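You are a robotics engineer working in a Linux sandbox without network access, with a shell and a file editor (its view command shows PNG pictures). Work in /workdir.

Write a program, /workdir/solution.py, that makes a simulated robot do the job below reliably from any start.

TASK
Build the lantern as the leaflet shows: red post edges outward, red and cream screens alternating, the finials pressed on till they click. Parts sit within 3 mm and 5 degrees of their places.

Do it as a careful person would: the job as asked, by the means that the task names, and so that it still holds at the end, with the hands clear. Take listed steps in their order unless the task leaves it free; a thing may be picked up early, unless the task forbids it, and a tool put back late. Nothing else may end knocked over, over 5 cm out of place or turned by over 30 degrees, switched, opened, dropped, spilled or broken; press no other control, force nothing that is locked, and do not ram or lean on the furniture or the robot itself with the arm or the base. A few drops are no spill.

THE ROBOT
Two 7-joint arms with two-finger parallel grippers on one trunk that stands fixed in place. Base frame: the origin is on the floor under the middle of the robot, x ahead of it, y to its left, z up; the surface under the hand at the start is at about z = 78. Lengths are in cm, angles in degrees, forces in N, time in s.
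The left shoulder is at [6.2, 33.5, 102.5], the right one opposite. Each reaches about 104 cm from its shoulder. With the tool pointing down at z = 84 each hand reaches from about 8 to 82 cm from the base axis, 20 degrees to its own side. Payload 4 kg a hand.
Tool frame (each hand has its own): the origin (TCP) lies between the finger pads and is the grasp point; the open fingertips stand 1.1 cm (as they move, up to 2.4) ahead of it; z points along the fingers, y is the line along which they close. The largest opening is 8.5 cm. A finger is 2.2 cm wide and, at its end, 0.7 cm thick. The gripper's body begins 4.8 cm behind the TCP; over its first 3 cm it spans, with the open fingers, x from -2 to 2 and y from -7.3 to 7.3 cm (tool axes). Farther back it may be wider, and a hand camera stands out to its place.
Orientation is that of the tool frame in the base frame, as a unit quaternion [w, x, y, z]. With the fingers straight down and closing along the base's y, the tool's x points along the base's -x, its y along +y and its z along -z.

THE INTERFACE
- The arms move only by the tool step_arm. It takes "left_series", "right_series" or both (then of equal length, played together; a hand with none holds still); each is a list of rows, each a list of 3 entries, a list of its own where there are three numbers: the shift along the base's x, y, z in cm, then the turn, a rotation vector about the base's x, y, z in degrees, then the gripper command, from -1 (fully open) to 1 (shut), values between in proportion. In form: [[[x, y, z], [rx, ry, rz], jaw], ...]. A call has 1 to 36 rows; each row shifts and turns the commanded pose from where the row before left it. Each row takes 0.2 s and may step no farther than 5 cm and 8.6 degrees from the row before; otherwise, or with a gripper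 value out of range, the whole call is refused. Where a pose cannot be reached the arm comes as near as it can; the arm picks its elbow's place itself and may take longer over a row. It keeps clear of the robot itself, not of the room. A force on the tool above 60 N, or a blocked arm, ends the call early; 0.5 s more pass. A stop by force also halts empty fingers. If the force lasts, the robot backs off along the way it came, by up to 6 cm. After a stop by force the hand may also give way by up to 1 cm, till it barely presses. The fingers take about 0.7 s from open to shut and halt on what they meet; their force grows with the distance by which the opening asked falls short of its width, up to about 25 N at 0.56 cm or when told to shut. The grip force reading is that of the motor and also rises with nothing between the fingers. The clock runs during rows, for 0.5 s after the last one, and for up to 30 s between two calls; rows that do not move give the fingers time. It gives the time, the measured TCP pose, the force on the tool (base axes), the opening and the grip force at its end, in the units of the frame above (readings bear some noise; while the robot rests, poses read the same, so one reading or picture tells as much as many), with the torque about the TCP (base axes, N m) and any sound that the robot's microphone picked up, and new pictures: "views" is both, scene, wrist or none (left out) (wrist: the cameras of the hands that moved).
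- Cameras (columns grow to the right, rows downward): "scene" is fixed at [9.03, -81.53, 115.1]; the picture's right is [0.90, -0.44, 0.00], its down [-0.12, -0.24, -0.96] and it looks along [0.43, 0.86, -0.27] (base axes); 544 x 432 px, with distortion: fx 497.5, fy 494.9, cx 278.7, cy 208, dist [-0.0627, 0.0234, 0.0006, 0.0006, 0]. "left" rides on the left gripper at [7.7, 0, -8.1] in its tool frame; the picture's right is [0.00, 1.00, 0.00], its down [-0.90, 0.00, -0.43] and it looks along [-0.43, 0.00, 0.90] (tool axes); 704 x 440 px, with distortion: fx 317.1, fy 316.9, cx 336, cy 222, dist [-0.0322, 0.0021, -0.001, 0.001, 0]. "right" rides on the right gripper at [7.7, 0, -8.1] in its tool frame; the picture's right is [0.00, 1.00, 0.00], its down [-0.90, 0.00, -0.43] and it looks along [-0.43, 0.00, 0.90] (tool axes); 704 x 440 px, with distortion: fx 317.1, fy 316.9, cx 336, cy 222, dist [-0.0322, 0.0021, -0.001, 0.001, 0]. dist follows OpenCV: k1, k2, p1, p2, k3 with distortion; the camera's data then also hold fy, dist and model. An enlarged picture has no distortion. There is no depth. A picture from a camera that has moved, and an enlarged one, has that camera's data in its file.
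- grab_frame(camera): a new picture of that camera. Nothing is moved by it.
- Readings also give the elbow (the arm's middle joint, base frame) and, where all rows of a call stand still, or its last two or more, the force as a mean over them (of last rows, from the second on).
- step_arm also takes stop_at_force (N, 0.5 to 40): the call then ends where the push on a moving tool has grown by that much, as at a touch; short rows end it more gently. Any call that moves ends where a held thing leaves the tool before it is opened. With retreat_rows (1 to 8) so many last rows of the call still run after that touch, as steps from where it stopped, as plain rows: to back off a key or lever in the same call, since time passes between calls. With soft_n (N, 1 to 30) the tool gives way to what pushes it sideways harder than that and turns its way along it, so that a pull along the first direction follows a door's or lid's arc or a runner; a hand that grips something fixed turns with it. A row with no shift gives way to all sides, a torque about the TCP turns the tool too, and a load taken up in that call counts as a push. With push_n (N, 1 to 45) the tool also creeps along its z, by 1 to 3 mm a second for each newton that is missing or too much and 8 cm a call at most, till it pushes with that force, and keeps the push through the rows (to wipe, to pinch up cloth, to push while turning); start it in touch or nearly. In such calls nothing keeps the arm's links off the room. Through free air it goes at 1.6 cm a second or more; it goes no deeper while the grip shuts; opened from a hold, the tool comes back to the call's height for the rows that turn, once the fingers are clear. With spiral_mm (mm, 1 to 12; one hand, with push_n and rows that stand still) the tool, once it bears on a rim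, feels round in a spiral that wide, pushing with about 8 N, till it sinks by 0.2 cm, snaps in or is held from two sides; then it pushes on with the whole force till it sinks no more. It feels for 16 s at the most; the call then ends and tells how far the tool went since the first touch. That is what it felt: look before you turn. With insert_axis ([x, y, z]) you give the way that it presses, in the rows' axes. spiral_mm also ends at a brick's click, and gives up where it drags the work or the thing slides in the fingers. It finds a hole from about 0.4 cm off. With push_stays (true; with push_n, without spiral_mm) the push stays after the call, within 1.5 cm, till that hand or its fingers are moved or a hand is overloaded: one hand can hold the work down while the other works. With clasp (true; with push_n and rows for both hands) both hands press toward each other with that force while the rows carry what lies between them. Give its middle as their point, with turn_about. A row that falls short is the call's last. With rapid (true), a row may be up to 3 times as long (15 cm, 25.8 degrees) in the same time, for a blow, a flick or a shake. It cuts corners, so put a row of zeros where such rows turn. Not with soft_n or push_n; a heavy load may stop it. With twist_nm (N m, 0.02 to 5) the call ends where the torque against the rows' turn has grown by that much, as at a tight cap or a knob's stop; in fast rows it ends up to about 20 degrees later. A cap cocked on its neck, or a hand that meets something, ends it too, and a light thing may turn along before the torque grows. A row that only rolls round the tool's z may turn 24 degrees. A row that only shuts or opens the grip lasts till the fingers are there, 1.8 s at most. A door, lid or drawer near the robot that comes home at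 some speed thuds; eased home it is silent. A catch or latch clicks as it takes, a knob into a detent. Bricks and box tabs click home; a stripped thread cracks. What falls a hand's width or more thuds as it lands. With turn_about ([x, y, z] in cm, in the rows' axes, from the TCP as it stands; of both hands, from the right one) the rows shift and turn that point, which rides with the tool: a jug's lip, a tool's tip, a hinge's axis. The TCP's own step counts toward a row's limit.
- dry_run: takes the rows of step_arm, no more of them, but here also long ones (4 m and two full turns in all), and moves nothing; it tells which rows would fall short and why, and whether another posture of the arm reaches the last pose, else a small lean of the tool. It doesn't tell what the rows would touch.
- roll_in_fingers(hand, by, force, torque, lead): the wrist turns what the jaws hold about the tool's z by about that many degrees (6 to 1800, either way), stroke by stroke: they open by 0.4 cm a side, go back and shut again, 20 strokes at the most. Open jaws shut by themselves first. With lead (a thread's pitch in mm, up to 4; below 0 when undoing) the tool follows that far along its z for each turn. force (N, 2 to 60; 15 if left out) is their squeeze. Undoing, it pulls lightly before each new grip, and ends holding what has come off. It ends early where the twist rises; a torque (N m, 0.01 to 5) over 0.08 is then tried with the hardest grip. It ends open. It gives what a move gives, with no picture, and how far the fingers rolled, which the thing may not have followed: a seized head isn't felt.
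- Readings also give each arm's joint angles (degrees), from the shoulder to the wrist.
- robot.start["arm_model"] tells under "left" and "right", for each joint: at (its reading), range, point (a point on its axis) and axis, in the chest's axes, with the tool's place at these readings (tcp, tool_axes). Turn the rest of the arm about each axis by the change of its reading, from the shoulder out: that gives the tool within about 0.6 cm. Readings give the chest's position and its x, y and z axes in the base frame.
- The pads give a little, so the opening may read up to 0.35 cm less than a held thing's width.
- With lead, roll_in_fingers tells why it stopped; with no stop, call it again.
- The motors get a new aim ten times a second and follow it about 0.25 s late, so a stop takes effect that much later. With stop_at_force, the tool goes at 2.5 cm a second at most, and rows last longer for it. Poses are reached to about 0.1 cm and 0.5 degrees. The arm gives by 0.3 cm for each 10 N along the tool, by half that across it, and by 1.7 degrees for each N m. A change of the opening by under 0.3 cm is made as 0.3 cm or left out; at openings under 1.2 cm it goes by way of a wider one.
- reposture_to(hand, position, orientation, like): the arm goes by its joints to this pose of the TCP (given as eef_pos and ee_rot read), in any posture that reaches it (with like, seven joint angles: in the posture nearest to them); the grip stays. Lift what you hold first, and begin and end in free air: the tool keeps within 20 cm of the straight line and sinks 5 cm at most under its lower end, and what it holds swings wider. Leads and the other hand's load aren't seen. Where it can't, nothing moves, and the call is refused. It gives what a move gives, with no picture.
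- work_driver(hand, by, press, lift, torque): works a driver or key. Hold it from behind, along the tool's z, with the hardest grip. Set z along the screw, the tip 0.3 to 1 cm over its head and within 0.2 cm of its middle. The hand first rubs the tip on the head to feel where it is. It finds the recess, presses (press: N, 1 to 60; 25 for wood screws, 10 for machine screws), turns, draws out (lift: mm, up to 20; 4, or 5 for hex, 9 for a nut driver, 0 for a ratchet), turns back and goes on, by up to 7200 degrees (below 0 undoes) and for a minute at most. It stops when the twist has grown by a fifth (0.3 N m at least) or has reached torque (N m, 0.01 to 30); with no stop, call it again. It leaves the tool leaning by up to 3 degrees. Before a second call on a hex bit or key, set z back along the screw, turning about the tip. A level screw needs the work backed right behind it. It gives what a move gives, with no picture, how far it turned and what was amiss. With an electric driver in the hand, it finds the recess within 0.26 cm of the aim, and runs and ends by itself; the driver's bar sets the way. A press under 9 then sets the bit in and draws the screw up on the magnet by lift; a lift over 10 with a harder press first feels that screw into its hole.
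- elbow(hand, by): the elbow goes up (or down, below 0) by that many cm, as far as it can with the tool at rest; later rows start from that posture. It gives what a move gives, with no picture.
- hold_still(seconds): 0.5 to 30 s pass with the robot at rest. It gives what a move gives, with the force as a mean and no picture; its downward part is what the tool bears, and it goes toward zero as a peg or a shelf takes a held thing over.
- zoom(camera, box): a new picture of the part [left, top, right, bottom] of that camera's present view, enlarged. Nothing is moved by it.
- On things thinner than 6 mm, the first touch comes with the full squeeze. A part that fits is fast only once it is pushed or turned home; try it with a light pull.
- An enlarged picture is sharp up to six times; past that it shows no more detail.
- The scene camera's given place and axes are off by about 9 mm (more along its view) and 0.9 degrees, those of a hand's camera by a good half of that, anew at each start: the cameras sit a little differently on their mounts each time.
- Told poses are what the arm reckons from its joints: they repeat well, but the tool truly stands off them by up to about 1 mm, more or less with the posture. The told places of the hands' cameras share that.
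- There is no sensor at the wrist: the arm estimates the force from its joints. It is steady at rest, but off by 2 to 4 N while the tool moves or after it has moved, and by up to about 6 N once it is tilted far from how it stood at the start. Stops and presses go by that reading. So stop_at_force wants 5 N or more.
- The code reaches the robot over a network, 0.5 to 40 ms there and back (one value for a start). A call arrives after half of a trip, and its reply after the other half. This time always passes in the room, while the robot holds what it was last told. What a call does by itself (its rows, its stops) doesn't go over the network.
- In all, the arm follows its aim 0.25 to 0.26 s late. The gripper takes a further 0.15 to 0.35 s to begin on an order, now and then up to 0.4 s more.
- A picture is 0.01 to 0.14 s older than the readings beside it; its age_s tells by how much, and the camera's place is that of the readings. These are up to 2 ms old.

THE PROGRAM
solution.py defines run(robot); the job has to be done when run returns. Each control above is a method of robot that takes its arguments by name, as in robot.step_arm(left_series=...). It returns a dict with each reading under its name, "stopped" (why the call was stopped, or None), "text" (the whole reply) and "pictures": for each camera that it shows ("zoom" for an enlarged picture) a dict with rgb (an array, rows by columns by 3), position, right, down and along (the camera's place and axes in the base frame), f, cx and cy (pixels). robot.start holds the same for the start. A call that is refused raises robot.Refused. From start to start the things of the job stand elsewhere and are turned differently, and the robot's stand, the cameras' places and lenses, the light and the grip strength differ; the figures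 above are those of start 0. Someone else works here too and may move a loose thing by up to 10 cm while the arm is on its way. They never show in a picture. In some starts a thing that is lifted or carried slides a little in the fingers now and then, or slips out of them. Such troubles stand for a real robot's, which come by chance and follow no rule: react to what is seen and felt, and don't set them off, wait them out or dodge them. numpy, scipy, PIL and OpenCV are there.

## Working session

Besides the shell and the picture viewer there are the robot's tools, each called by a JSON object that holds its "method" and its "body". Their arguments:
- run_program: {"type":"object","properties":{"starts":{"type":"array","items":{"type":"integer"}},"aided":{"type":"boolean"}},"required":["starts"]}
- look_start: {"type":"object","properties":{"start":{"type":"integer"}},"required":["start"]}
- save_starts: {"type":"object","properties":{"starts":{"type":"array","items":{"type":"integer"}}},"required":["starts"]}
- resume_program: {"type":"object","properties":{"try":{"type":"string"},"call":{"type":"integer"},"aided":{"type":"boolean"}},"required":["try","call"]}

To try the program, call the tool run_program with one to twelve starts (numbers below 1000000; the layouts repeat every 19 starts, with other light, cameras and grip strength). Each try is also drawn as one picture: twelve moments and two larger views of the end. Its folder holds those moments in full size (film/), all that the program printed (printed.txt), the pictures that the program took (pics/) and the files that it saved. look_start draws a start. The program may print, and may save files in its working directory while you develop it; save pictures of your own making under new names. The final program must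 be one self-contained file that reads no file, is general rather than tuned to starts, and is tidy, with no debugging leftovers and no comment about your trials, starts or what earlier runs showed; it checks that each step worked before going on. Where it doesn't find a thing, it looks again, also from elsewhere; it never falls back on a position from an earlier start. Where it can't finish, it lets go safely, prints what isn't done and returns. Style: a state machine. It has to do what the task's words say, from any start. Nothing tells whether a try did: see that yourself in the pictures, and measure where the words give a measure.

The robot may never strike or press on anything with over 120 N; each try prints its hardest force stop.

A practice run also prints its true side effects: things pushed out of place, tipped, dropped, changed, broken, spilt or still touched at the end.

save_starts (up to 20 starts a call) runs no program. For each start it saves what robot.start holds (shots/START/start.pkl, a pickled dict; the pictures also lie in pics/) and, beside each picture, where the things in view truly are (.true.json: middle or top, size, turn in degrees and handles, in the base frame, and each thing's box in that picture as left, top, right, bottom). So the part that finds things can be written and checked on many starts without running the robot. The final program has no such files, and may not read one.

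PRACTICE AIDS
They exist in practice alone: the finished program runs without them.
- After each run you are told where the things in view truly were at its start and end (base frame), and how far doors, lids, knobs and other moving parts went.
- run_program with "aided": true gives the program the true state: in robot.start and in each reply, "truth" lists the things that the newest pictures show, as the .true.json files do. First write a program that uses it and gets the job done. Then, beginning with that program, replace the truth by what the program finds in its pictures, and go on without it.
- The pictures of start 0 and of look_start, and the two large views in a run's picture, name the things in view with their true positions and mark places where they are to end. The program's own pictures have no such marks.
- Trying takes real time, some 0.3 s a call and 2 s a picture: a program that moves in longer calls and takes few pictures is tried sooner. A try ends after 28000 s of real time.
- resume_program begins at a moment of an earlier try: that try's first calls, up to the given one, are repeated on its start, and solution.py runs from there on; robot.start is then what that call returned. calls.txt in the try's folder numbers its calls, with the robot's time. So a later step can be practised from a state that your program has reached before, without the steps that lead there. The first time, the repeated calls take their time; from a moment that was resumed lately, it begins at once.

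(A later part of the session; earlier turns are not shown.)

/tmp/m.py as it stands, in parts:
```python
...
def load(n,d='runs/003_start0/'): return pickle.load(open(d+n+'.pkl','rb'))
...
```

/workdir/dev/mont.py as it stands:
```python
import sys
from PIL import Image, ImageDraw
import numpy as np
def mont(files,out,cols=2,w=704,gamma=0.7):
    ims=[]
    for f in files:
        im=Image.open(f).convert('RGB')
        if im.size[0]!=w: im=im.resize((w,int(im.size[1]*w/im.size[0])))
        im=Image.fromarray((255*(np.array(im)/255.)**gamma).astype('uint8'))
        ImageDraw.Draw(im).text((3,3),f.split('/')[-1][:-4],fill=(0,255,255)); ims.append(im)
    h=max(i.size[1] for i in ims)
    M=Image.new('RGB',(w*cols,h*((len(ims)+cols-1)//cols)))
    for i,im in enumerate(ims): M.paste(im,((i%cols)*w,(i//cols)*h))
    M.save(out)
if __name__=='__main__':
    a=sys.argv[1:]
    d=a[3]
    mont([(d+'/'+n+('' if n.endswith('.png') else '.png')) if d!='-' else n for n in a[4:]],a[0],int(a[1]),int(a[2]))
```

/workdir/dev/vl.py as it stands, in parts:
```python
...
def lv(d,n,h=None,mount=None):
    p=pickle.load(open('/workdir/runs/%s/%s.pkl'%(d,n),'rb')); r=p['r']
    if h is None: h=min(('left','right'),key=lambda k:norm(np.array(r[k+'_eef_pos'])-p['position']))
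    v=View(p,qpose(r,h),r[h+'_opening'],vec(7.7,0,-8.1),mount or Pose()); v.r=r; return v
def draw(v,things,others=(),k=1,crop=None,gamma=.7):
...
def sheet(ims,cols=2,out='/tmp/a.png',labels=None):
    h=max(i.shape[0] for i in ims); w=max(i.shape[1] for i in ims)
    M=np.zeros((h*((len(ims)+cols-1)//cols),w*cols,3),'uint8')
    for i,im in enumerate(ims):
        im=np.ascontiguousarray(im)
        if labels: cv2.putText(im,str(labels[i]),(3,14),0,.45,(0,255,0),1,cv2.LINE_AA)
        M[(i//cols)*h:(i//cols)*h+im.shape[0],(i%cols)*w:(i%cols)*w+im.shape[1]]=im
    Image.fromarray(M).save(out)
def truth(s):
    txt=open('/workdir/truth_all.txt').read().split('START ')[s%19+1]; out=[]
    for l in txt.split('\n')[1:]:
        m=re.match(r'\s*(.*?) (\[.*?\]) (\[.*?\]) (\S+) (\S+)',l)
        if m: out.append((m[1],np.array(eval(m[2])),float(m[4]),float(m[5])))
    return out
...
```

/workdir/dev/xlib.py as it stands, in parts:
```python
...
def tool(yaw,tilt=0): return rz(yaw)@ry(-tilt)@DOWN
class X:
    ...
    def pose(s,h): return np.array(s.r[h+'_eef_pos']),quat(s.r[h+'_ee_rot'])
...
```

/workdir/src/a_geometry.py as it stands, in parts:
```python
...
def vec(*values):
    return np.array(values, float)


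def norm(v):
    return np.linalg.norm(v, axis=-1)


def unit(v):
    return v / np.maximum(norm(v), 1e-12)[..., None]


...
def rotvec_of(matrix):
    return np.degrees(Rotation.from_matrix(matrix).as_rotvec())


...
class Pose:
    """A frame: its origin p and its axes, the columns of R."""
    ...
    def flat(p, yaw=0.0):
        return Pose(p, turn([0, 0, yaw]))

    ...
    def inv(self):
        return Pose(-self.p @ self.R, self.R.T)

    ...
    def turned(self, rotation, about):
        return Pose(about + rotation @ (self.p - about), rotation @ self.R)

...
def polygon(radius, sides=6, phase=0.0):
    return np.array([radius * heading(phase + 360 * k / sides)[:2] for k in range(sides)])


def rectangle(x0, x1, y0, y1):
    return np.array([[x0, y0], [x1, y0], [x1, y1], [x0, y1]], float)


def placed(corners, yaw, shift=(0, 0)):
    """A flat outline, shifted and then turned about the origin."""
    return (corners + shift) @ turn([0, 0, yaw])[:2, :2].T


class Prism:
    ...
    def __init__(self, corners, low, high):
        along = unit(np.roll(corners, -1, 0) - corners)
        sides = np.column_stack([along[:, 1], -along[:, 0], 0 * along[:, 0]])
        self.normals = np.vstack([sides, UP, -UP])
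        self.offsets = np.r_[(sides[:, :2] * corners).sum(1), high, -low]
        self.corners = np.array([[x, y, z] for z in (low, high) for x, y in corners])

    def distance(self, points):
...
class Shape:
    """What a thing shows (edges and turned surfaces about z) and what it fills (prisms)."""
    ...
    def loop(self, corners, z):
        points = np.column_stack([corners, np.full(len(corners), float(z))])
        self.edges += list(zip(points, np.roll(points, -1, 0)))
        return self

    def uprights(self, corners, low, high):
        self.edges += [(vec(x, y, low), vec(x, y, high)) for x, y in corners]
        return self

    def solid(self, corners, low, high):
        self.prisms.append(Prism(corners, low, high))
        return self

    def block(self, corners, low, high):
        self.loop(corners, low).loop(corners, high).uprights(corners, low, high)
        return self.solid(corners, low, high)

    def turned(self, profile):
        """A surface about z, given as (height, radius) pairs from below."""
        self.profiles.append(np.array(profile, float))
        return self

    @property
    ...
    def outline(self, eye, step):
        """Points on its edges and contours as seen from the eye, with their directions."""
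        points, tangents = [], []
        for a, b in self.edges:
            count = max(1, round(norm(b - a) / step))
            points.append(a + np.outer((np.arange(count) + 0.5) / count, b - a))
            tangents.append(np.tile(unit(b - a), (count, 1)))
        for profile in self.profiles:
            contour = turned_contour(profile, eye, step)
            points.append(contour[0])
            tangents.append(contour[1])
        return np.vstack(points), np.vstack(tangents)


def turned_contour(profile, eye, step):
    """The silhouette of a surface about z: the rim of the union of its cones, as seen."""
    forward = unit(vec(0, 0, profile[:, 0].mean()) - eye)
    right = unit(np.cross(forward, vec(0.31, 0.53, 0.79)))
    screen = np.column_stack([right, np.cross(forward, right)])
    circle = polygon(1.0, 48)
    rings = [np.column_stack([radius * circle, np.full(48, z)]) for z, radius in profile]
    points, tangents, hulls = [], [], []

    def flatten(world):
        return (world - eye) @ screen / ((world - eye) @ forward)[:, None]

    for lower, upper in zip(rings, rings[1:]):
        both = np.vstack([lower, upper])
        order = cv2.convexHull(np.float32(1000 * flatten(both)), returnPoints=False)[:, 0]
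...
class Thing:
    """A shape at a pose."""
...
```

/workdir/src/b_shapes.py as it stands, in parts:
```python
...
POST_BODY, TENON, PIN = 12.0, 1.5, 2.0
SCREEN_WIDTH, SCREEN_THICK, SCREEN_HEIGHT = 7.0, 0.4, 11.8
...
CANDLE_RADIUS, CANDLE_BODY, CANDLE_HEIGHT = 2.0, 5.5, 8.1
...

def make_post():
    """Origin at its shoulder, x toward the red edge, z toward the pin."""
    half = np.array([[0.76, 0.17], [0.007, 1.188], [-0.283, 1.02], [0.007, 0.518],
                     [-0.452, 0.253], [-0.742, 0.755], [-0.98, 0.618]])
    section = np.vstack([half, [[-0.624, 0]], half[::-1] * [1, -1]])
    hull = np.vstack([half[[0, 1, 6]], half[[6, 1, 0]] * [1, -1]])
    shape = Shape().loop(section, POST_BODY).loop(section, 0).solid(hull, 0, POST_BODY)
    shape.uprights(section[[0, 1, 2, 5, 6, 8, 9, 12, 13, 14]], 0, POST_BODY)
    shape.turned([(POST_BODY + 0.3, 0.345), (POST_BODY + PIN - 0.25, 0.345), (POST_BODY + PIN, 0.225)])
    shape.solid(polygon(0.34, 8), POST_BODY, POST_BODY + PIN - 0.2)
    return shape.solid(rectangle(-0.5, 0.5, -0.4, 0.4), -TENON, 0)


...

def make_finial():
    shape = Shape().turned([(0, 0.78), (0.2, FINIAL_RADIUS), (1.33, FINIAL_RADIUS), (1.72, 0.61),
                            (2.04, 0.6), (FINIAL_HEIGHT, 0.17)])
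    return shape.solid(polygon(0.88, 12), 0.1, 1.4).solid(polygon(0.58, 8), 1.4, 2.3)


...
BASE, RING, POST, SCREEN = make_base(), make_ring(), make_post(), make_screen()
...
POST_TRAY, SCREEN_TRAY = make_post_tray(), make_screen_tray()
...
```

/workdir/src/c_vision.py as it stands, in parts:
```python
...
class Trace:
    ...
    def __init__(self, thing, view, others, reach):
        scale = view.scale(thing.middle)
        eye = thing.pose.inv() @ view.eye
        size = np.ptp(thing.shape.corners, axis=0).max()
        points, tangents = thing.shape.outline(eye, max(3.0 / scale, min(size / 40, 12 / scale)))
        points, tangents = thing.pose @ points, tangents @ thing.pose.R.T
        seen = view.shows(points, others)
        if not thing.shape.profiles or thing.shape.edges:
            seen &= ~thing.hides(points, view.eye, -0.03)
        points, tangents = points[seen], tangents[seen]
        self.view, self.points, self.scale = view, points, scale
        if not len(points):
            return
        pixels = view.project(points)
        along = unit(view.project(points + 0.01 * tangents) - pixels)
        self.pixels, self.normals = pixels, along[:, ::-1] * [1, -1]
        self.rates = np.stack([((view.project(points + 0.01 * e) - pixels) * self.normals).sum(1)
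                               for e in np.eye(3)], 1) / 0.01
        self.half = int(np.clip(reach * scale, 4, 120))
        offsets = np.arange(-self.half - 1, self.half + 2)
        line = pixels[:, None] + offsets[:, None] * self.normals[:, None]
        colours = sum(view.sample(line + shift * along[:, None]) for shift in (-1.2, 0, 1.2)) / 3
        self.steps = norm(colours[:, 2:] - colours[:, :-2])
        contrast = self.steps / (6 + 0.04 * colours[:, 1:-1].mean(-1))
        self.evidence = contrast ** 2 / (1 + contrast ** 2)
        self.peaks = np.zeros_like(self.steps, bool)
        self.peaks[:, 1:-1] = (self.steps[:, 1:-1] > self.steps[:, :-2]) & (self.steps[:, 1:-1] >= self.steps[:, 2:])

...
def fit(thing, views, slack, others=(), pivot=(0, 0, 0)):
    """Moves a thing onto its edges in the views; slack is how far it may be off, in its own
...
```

View /tmp/a.png

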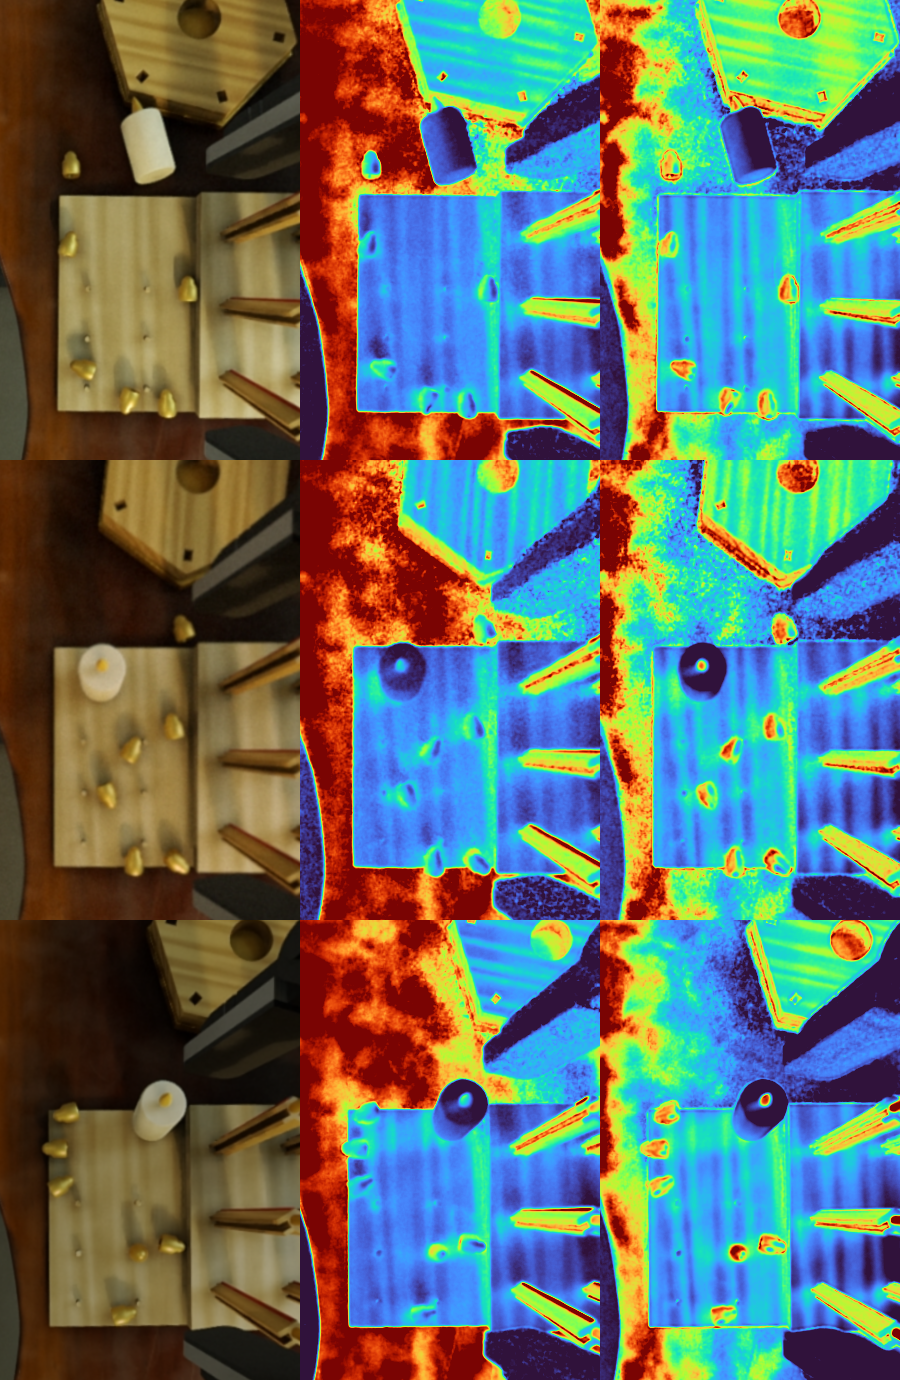

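```bash
cd /workdir && python3 - <<'EOF'
s=open('src/a_geometry.py').read()
s=s.replace('''        self.corners = np.array([[x, y, z] for z in (low, high) for x, y in corners])
''','''        self.plan, self.low, self.high = corners, low, high
        self.corners = np.array([[x, y, z] for z in (low, high) for x, y in corners])
''')
s=s.replace('''    def turned(self, profile):
        """A surface about z, given as (height, radius) pairs from below."""
        self.profiles.append(np.array(profile, float))
        return self
''','''    def turned(self, profile, centre=(0, 0)):
        """An upright round surface, given as (height, radius) pairs from below."""
        self.profiles.append((np.array(profile, float), vec(*centre, 0)))
        return self

    def add(self, other, pose):
        """Joins an upright shape to it."""
        self.edges += [(pose @ a, pose @ b) for a, b in other.edges]
        self.profiles += [(profile, pose @ centre) for profile, centre in other.profiles]
        for prism in other.prisms:
            self.solid(placed(prism.plan, pose.yaw) + pose.p[:2], prism.low + pose.p[2], prism.high + pose.p[2])
        return self
''')
old=s[s.index('        points, tangents = [], []\n        for a, b in self.edges:'):s.index('def turned_contour')]
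new='''        points, tangents = [], []
        if self.edges:
            starts, ends = np.swapaxes(self.edges, 0, 1)
            counts = np.clip(np.rint(norm(ends - starts) / step), 1, 24).astype(int)
            owner = np.repeat(np.arange(len(counts)), counts)
            shares = (np.arange(len(owner)) - (np.cumsum(counts) - counts)[owner] + 0.5) / counts[owner]
            points.append(starts[owner] + shares[:, None] * (ends - starts)[owner])
            tangents.append(unit(ends - starts)[owner])
        for profile, centre in self.profiles:
            contour = turned_contour(profile, eye - centre, step)
            points.append(contour[0] + centre)
            tangents.append(contour[1])
        return np.vstack(points), np.vstack(tangents)


'''
s=s.replace(old,new)
s=s.replace("    circle = polygon(1.0, 48)\n    rings = [np.column_stack([radius * circle, np.full(48, z)]) for z, radius in profile]","    rings = [np.column_stack([radius * CIRCLE, np.full(len(CIRCLE), z)]) for z, radius in profile]")
s=s.replace('''def rectangle(x0''','''CIRCLE = polygon(1.0, 48)


def rectangle(x0''')
open('src/a_geometry.py','w').write(s)
s=open('src/b_shapes.py').read()
old=s[s.index('def make_post():'):s.index('def make_finial')]
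new='''def make_pin():
    """The brass pin on a post, in the post's frame."""
    top = POST_BODY + PIN
    shape = Shape().turned([(POST_BODY + 0.3, 0.345), (top - 0.25, 0.345), (top, 0.225)])
    return shape.loop(polygon(0.225, 12), top).solid(polygon(0.34, 8), POST_BODY, top - 0.2)


def make_post():
    """Origin at its shoulder, x toward the red edge, z toward the pin."""
    half = np.array([[0.007, 1.188], [-0.283, 1.02], [0.007, 0.518],
                     [-0.452, 0.253], [-0.742, 0.755], [-0.98, 0.618]])
    section = np.vstack([[[0.693, 0]], half, [[-0.624, 0]], half[::-1] * [1, -1]])
    shape = Shape().loop(section, POST_BODY).loop(section, 0)
    shape.uprights(section[[1, 2, 5, 6, 8, 9, 12, 13]], 0, POST_BODY)
    shape.uprights([[0.79, 0], [0.575, 0.205], [0.575, -0.205]], 0.2, POST_BODY - 0.2)
    shape.solid(section[[0, 1, 6, 8, 13]], 0, POST_BODY)
    return shape.solid(rectangle(-0.5, 0.5, -0.4, 0.4), -TENON, 0).add(make_pin(), Pose())


def make_screen():
    """Origin in the middle of its foot, x square to its faces."""
    plan = rectangle(-SCREEN_THICK / 2, SCREEN_THICK / 2, -SCREEN_WIDTH / 2, SCREEN_WIDTH / 2)
    shape = Shape().block(plan, 0, SCREEN_HEIGHT)
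    panel = rectangle(-SCREEN_WIDTH / 2 + 0.4, SCREEN_WIDTH / 2 - 0.4, 0.4, SCREEN_HEIGHT - 0.4)
    for x in (-SCREEN_THICK / 2, SCREEN_THICK / 2):
        corners = np.column_stack([np.full(4, x), panel])
        shape.edges += list(zip(corners, np.roll(corners, -1, 0)))
    return shape


def make_candle():
    shape = Shape().turned([(0, CANDLE_RADIUS), (CANDLE_BODY, CANDLE_RADIUS), (CANDLE_BODY + 0.01, 0.3),
                            (6.3, 0.5), (CANDLE_HEIGHT, 0.08)])
    shape.solid(polygon(CANDLE_RADIUS, 12), 0, CANDLE_BODY)
    return shape.solid(polygon(0.45), CANDLE_BODY, 6.9).solid(polygon(0.08), 6.9, CANDLE_HEIGHT)


'''
s=s.replace(old,new).replace('0.76, 0.17','0.76, 0.17')
open('src/b_shapes.py','w').write(s)
s=open('src/c_vision.py').read()
s=s.replace("        size = np.ptp(thing.shape.corners, axis=0).max()\n        points, tangents = thing.shape.outline(eye, max(3.0 / scale, min(size / 40, 12 / scale)))","        points, tangents = thing.shape.outline(eye, max(3.0 / scale, 0.08))")
s=s.replace("        if not thing.shape.profiles or thing.shape.edges:","        if thing.shape.edges:")
open('src/c_vision.py','w').write(s)
EOF
cat > /tmp/t6.py <<'EOF'
exec(open('/workdir/dev/vl.py').read())
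m=Pose(*pickle.load(open('/tmp/mR.pkl','rb'))[0])
T=truth(0); ims=[]
S=[Thing(SCREEN,Pose.flat([*t[1][:2],78.8],t[2]+90)) for t in T if 'screen' in t[0]]
g=[t for t in T if 'ring' in t[0]][0]; tray=Thing(SCREEN_TRAY,Pose.flat([*g[1][:2],78],g[2]+90))
for n,d in (('scr_top','003_start0'),('cR0','008_start0'),('cR2','008_start0')):
    v=lv(d,n,'right',m); F=[]
    for s in S:
        t,q=fit(s,[v],[.1,.2,.03,.2,1.5,.7],[o for o in S if o is not s]+[tray]); F.append(t); print(n,t.pose.p-s.pose.p,rotvec_of(s.pose.R.T@t.pose.R),round(q,2))
    ims.append(draw(v,F,F+[tray],k=1 if n=='scr_top' else 2,crop=(S[0].middle+[2,4,0],704,442)))
for i in (1,2,3):
    a=lv('005_start0','hover%d'%i,'right',m); z=lv('005_start0','hoverz%d'%i,'right',m)
    nom=Pose([0,0,11.8],np.column_stack([[0,1,0],np.cross([0,0,-1],[0,1,0]),[0,0,-1]]))
    t,q=fit(Thing(SCREEN,a.tool@nom),[a,z],[.05,.15,.2,1,.3,.5],pivot=(0,0,10.5)); loc=a.tool.inv()@t.pose
    print(i,'q %.2f'%q,loc.p,loc@vec(0,0,11.8),rotvec_of(nom.R.T@loc.R))
    if i==1: ims+=[draw(a,[t],k=2,crop=(a.tool@vec(0,0,0),704,442))]
    if i<3: ims+=[draw(z,[t])]
sheet(ims)
EOF
python3 /tmp/t6.py
```

```text
scr_top [ 0.055  0.087 -0.001] [-0.055  0.091  0.056] 0.63
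scr_top [0.096 0.155 0.   ] [0.01  0.249 0.337] 0.68
scr_top [ 0.074  0.064 -0.003] [-0.032 -0.263  0.918] 0.67
scr_top [ 0.086  0.104 -0.002] [-0.028  0.315 -0.127] 0.56
scr_top [ 0.087  0.059 -0.002] [ 0.036 -0.161  0.246] 0.51
scr_top [-0.009  0.08  -0.002] [-0.005 -1.165  0.016] 0.58
cR0 [0.026 0.084 0.001] [-0.027  0.299  0.029] 0.69
cR0 [ 0.03  -0.042  0.002] [ 0.007  0.808 -0.073] 0.63
cR0 [ 0.008 -0.04  -0.001] [-0.026  0.256  0.088] 0.73
cR0 [-0.031 -0.333  0.   ] [ 0.019 -0.23   0.166] 0.62
cR0 [0. 0. 0.] [0. 0. 0.] 0.99
cR0 [-0.001 -0.017 -0.   ] [0.013 0.071 0.063] 0.96
cR2 [ 0.035 -0.069 -0.   ] [ 0.014 -0.322  0.298] 0.82
cR2 [-0.029 -0.085 -0.001] [-0.     0.314 -0.224] 0.88
cR2 [-0.033 -0.159 -0.002] [-0.007 -0.029  0.649] 0.64
cR2 [-0.064 -0.056 -0.   ] [ 0.041 -0.974  0.036] 0.57
cR2 [0. 0. 0.] [0. 0. 0.] 0.0
cR2 [0. 0. 0.] [0. 0. 0.] 0.0
1 q 0.91 [-0.044  0.057 11.806] [0.057 0.018 0.007] [-0.491 -0.191 -0.017]
2 q 0.81 [ 0.017  0.066 11.718] [-0.007  0.04  -0.082] [ 0.117 -0.129  0.263]
3 q 0.93 [-0.156  0.084 11.799] [-0.043  0.058 -0.   ] [-0.548 -0.127  0.446]
```

View /tmp/a.png

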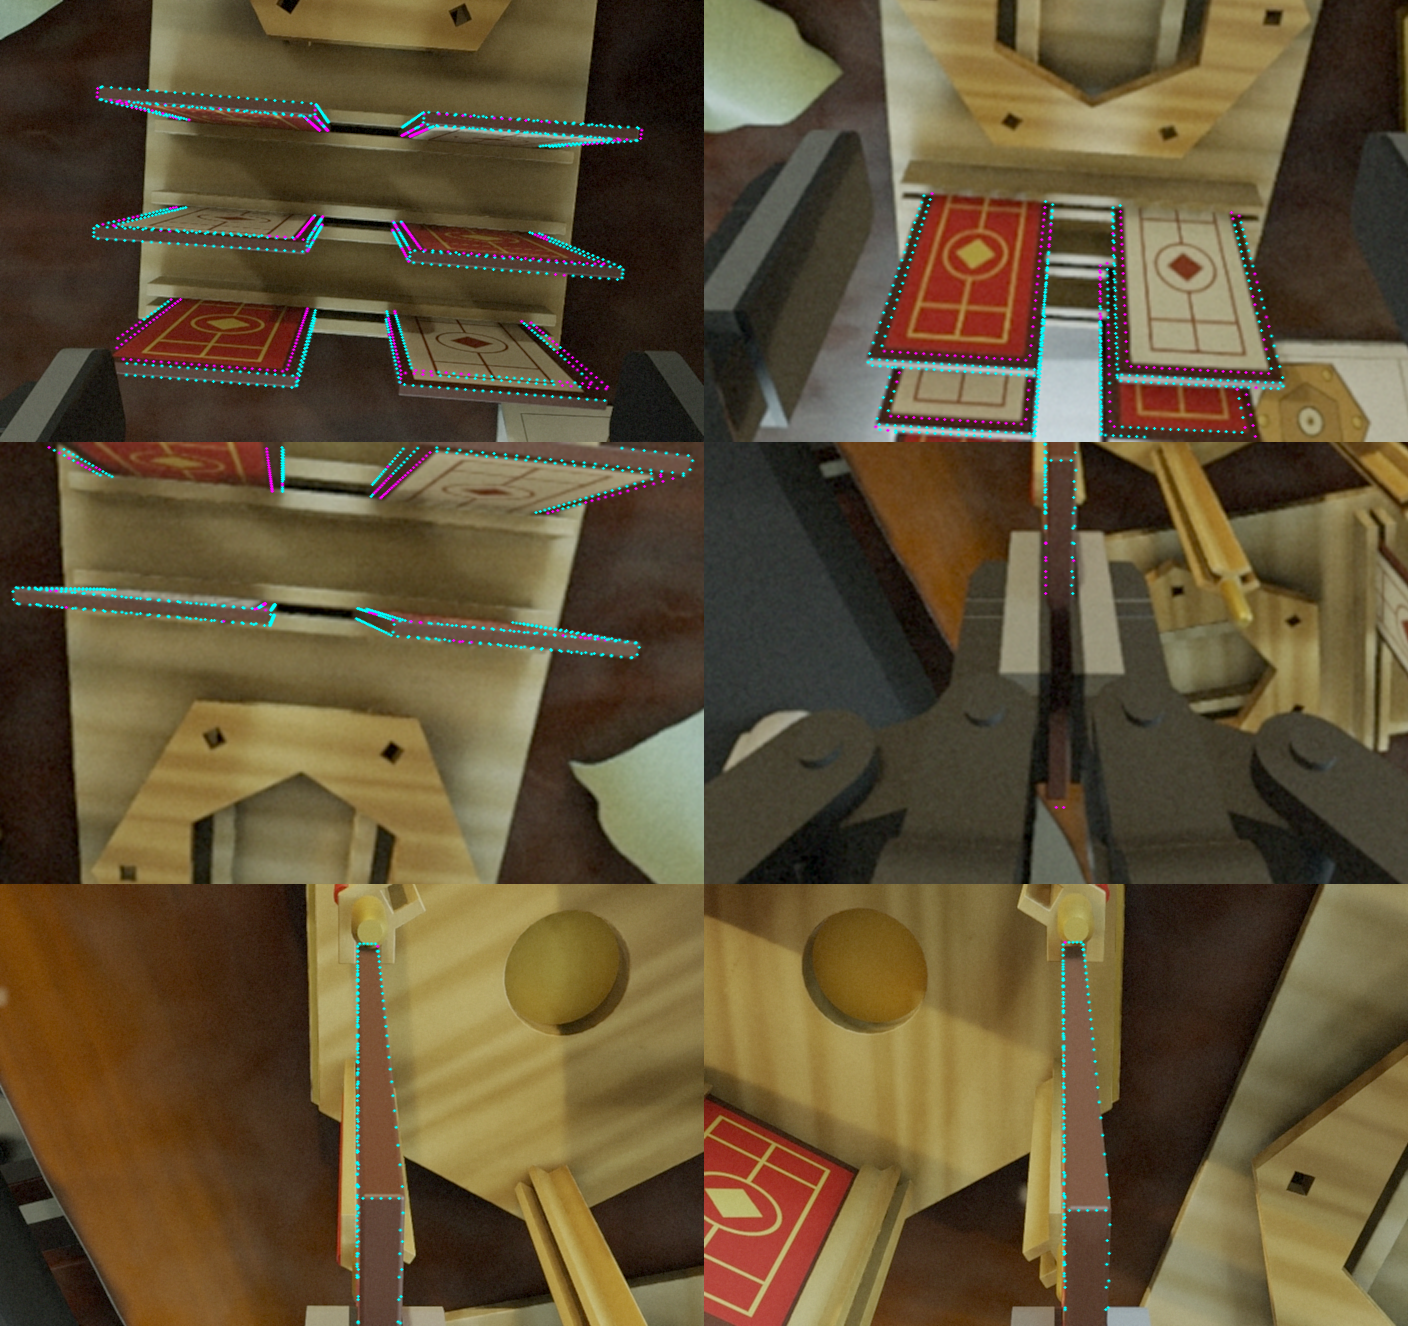

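```bash
cd /workdir && cat > /tmp/t6.py <<'EOF'
exec(open('/workdir/dev/vl.py').read())
MR=pickle.load(open('/tmp/mR.pkl','rb')); RES={}
import inspect
src=open('src/b_shapes.py').read(); f=src[src.index('def make_screen():'):src.index('def make_candle')]
for w,h,W in ((.5,.5,7),(.6,.6,7),(.65,.65,7),(.7,.7,7),(.6,.7,7),(.6,.8,7),(.55,.6,6.9),(.65,.6,7.1)):
  SCREEN_WIDTH=W
  exec(f.replace('+ 0.4, SCREEN_WIDTH / 2 - 0.4, 0.4, SCREEN_HEIGHT - 0.4','+ %f, SCREEN_WIDTH / 2 - %f, %f, SCREEN_HEIGHT - %f'%(w,w,h,h))); SC=make_screen(); Q=[]
  for s in (0,2,3,5,7):
    T=truth(s); m=Pose(*MR[s])
    S=[Thing(SC,Pose.flat([*t[1][:2],78.8],t[2]+90)) for t in T if 'screen' in t[0]]
    g=[t for t in T if 'ring' in t[0]][0]; tray=Thing(SCREEN_TRAY,Pose.flat([*g[1][:2],78],g[2]+90))
    V=[lv('008_start%d'%s,n,'right',m) for n in ('cR0','cR4','cR4z')]
    for k in S[:2]:
        Q.append(fit(k,V,[.1,.2,.03,.2,1.5,.7],[o for o in S if o is not k]+[tray])[1])
  print(w,h,W,np.mean(Q).round(3))
EOF
python3 /tmp/t6.py
python3 dev/mont.py /tmp/a.png 2 704 - shots/8/pics/000_scene.png shots/10/pics/000_scene.png
```

```text
0.5 0.5 7 0.79
0.6 0.6 7 0.838
0.65 0.65 7 0.754
0.7 0.7 7 0.663
0.6 0.7 7 0.802
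0.6 0.8 7 0.754
0.55 0.6 6.9 0.84
0.65 0.6 7.1 0.799
```

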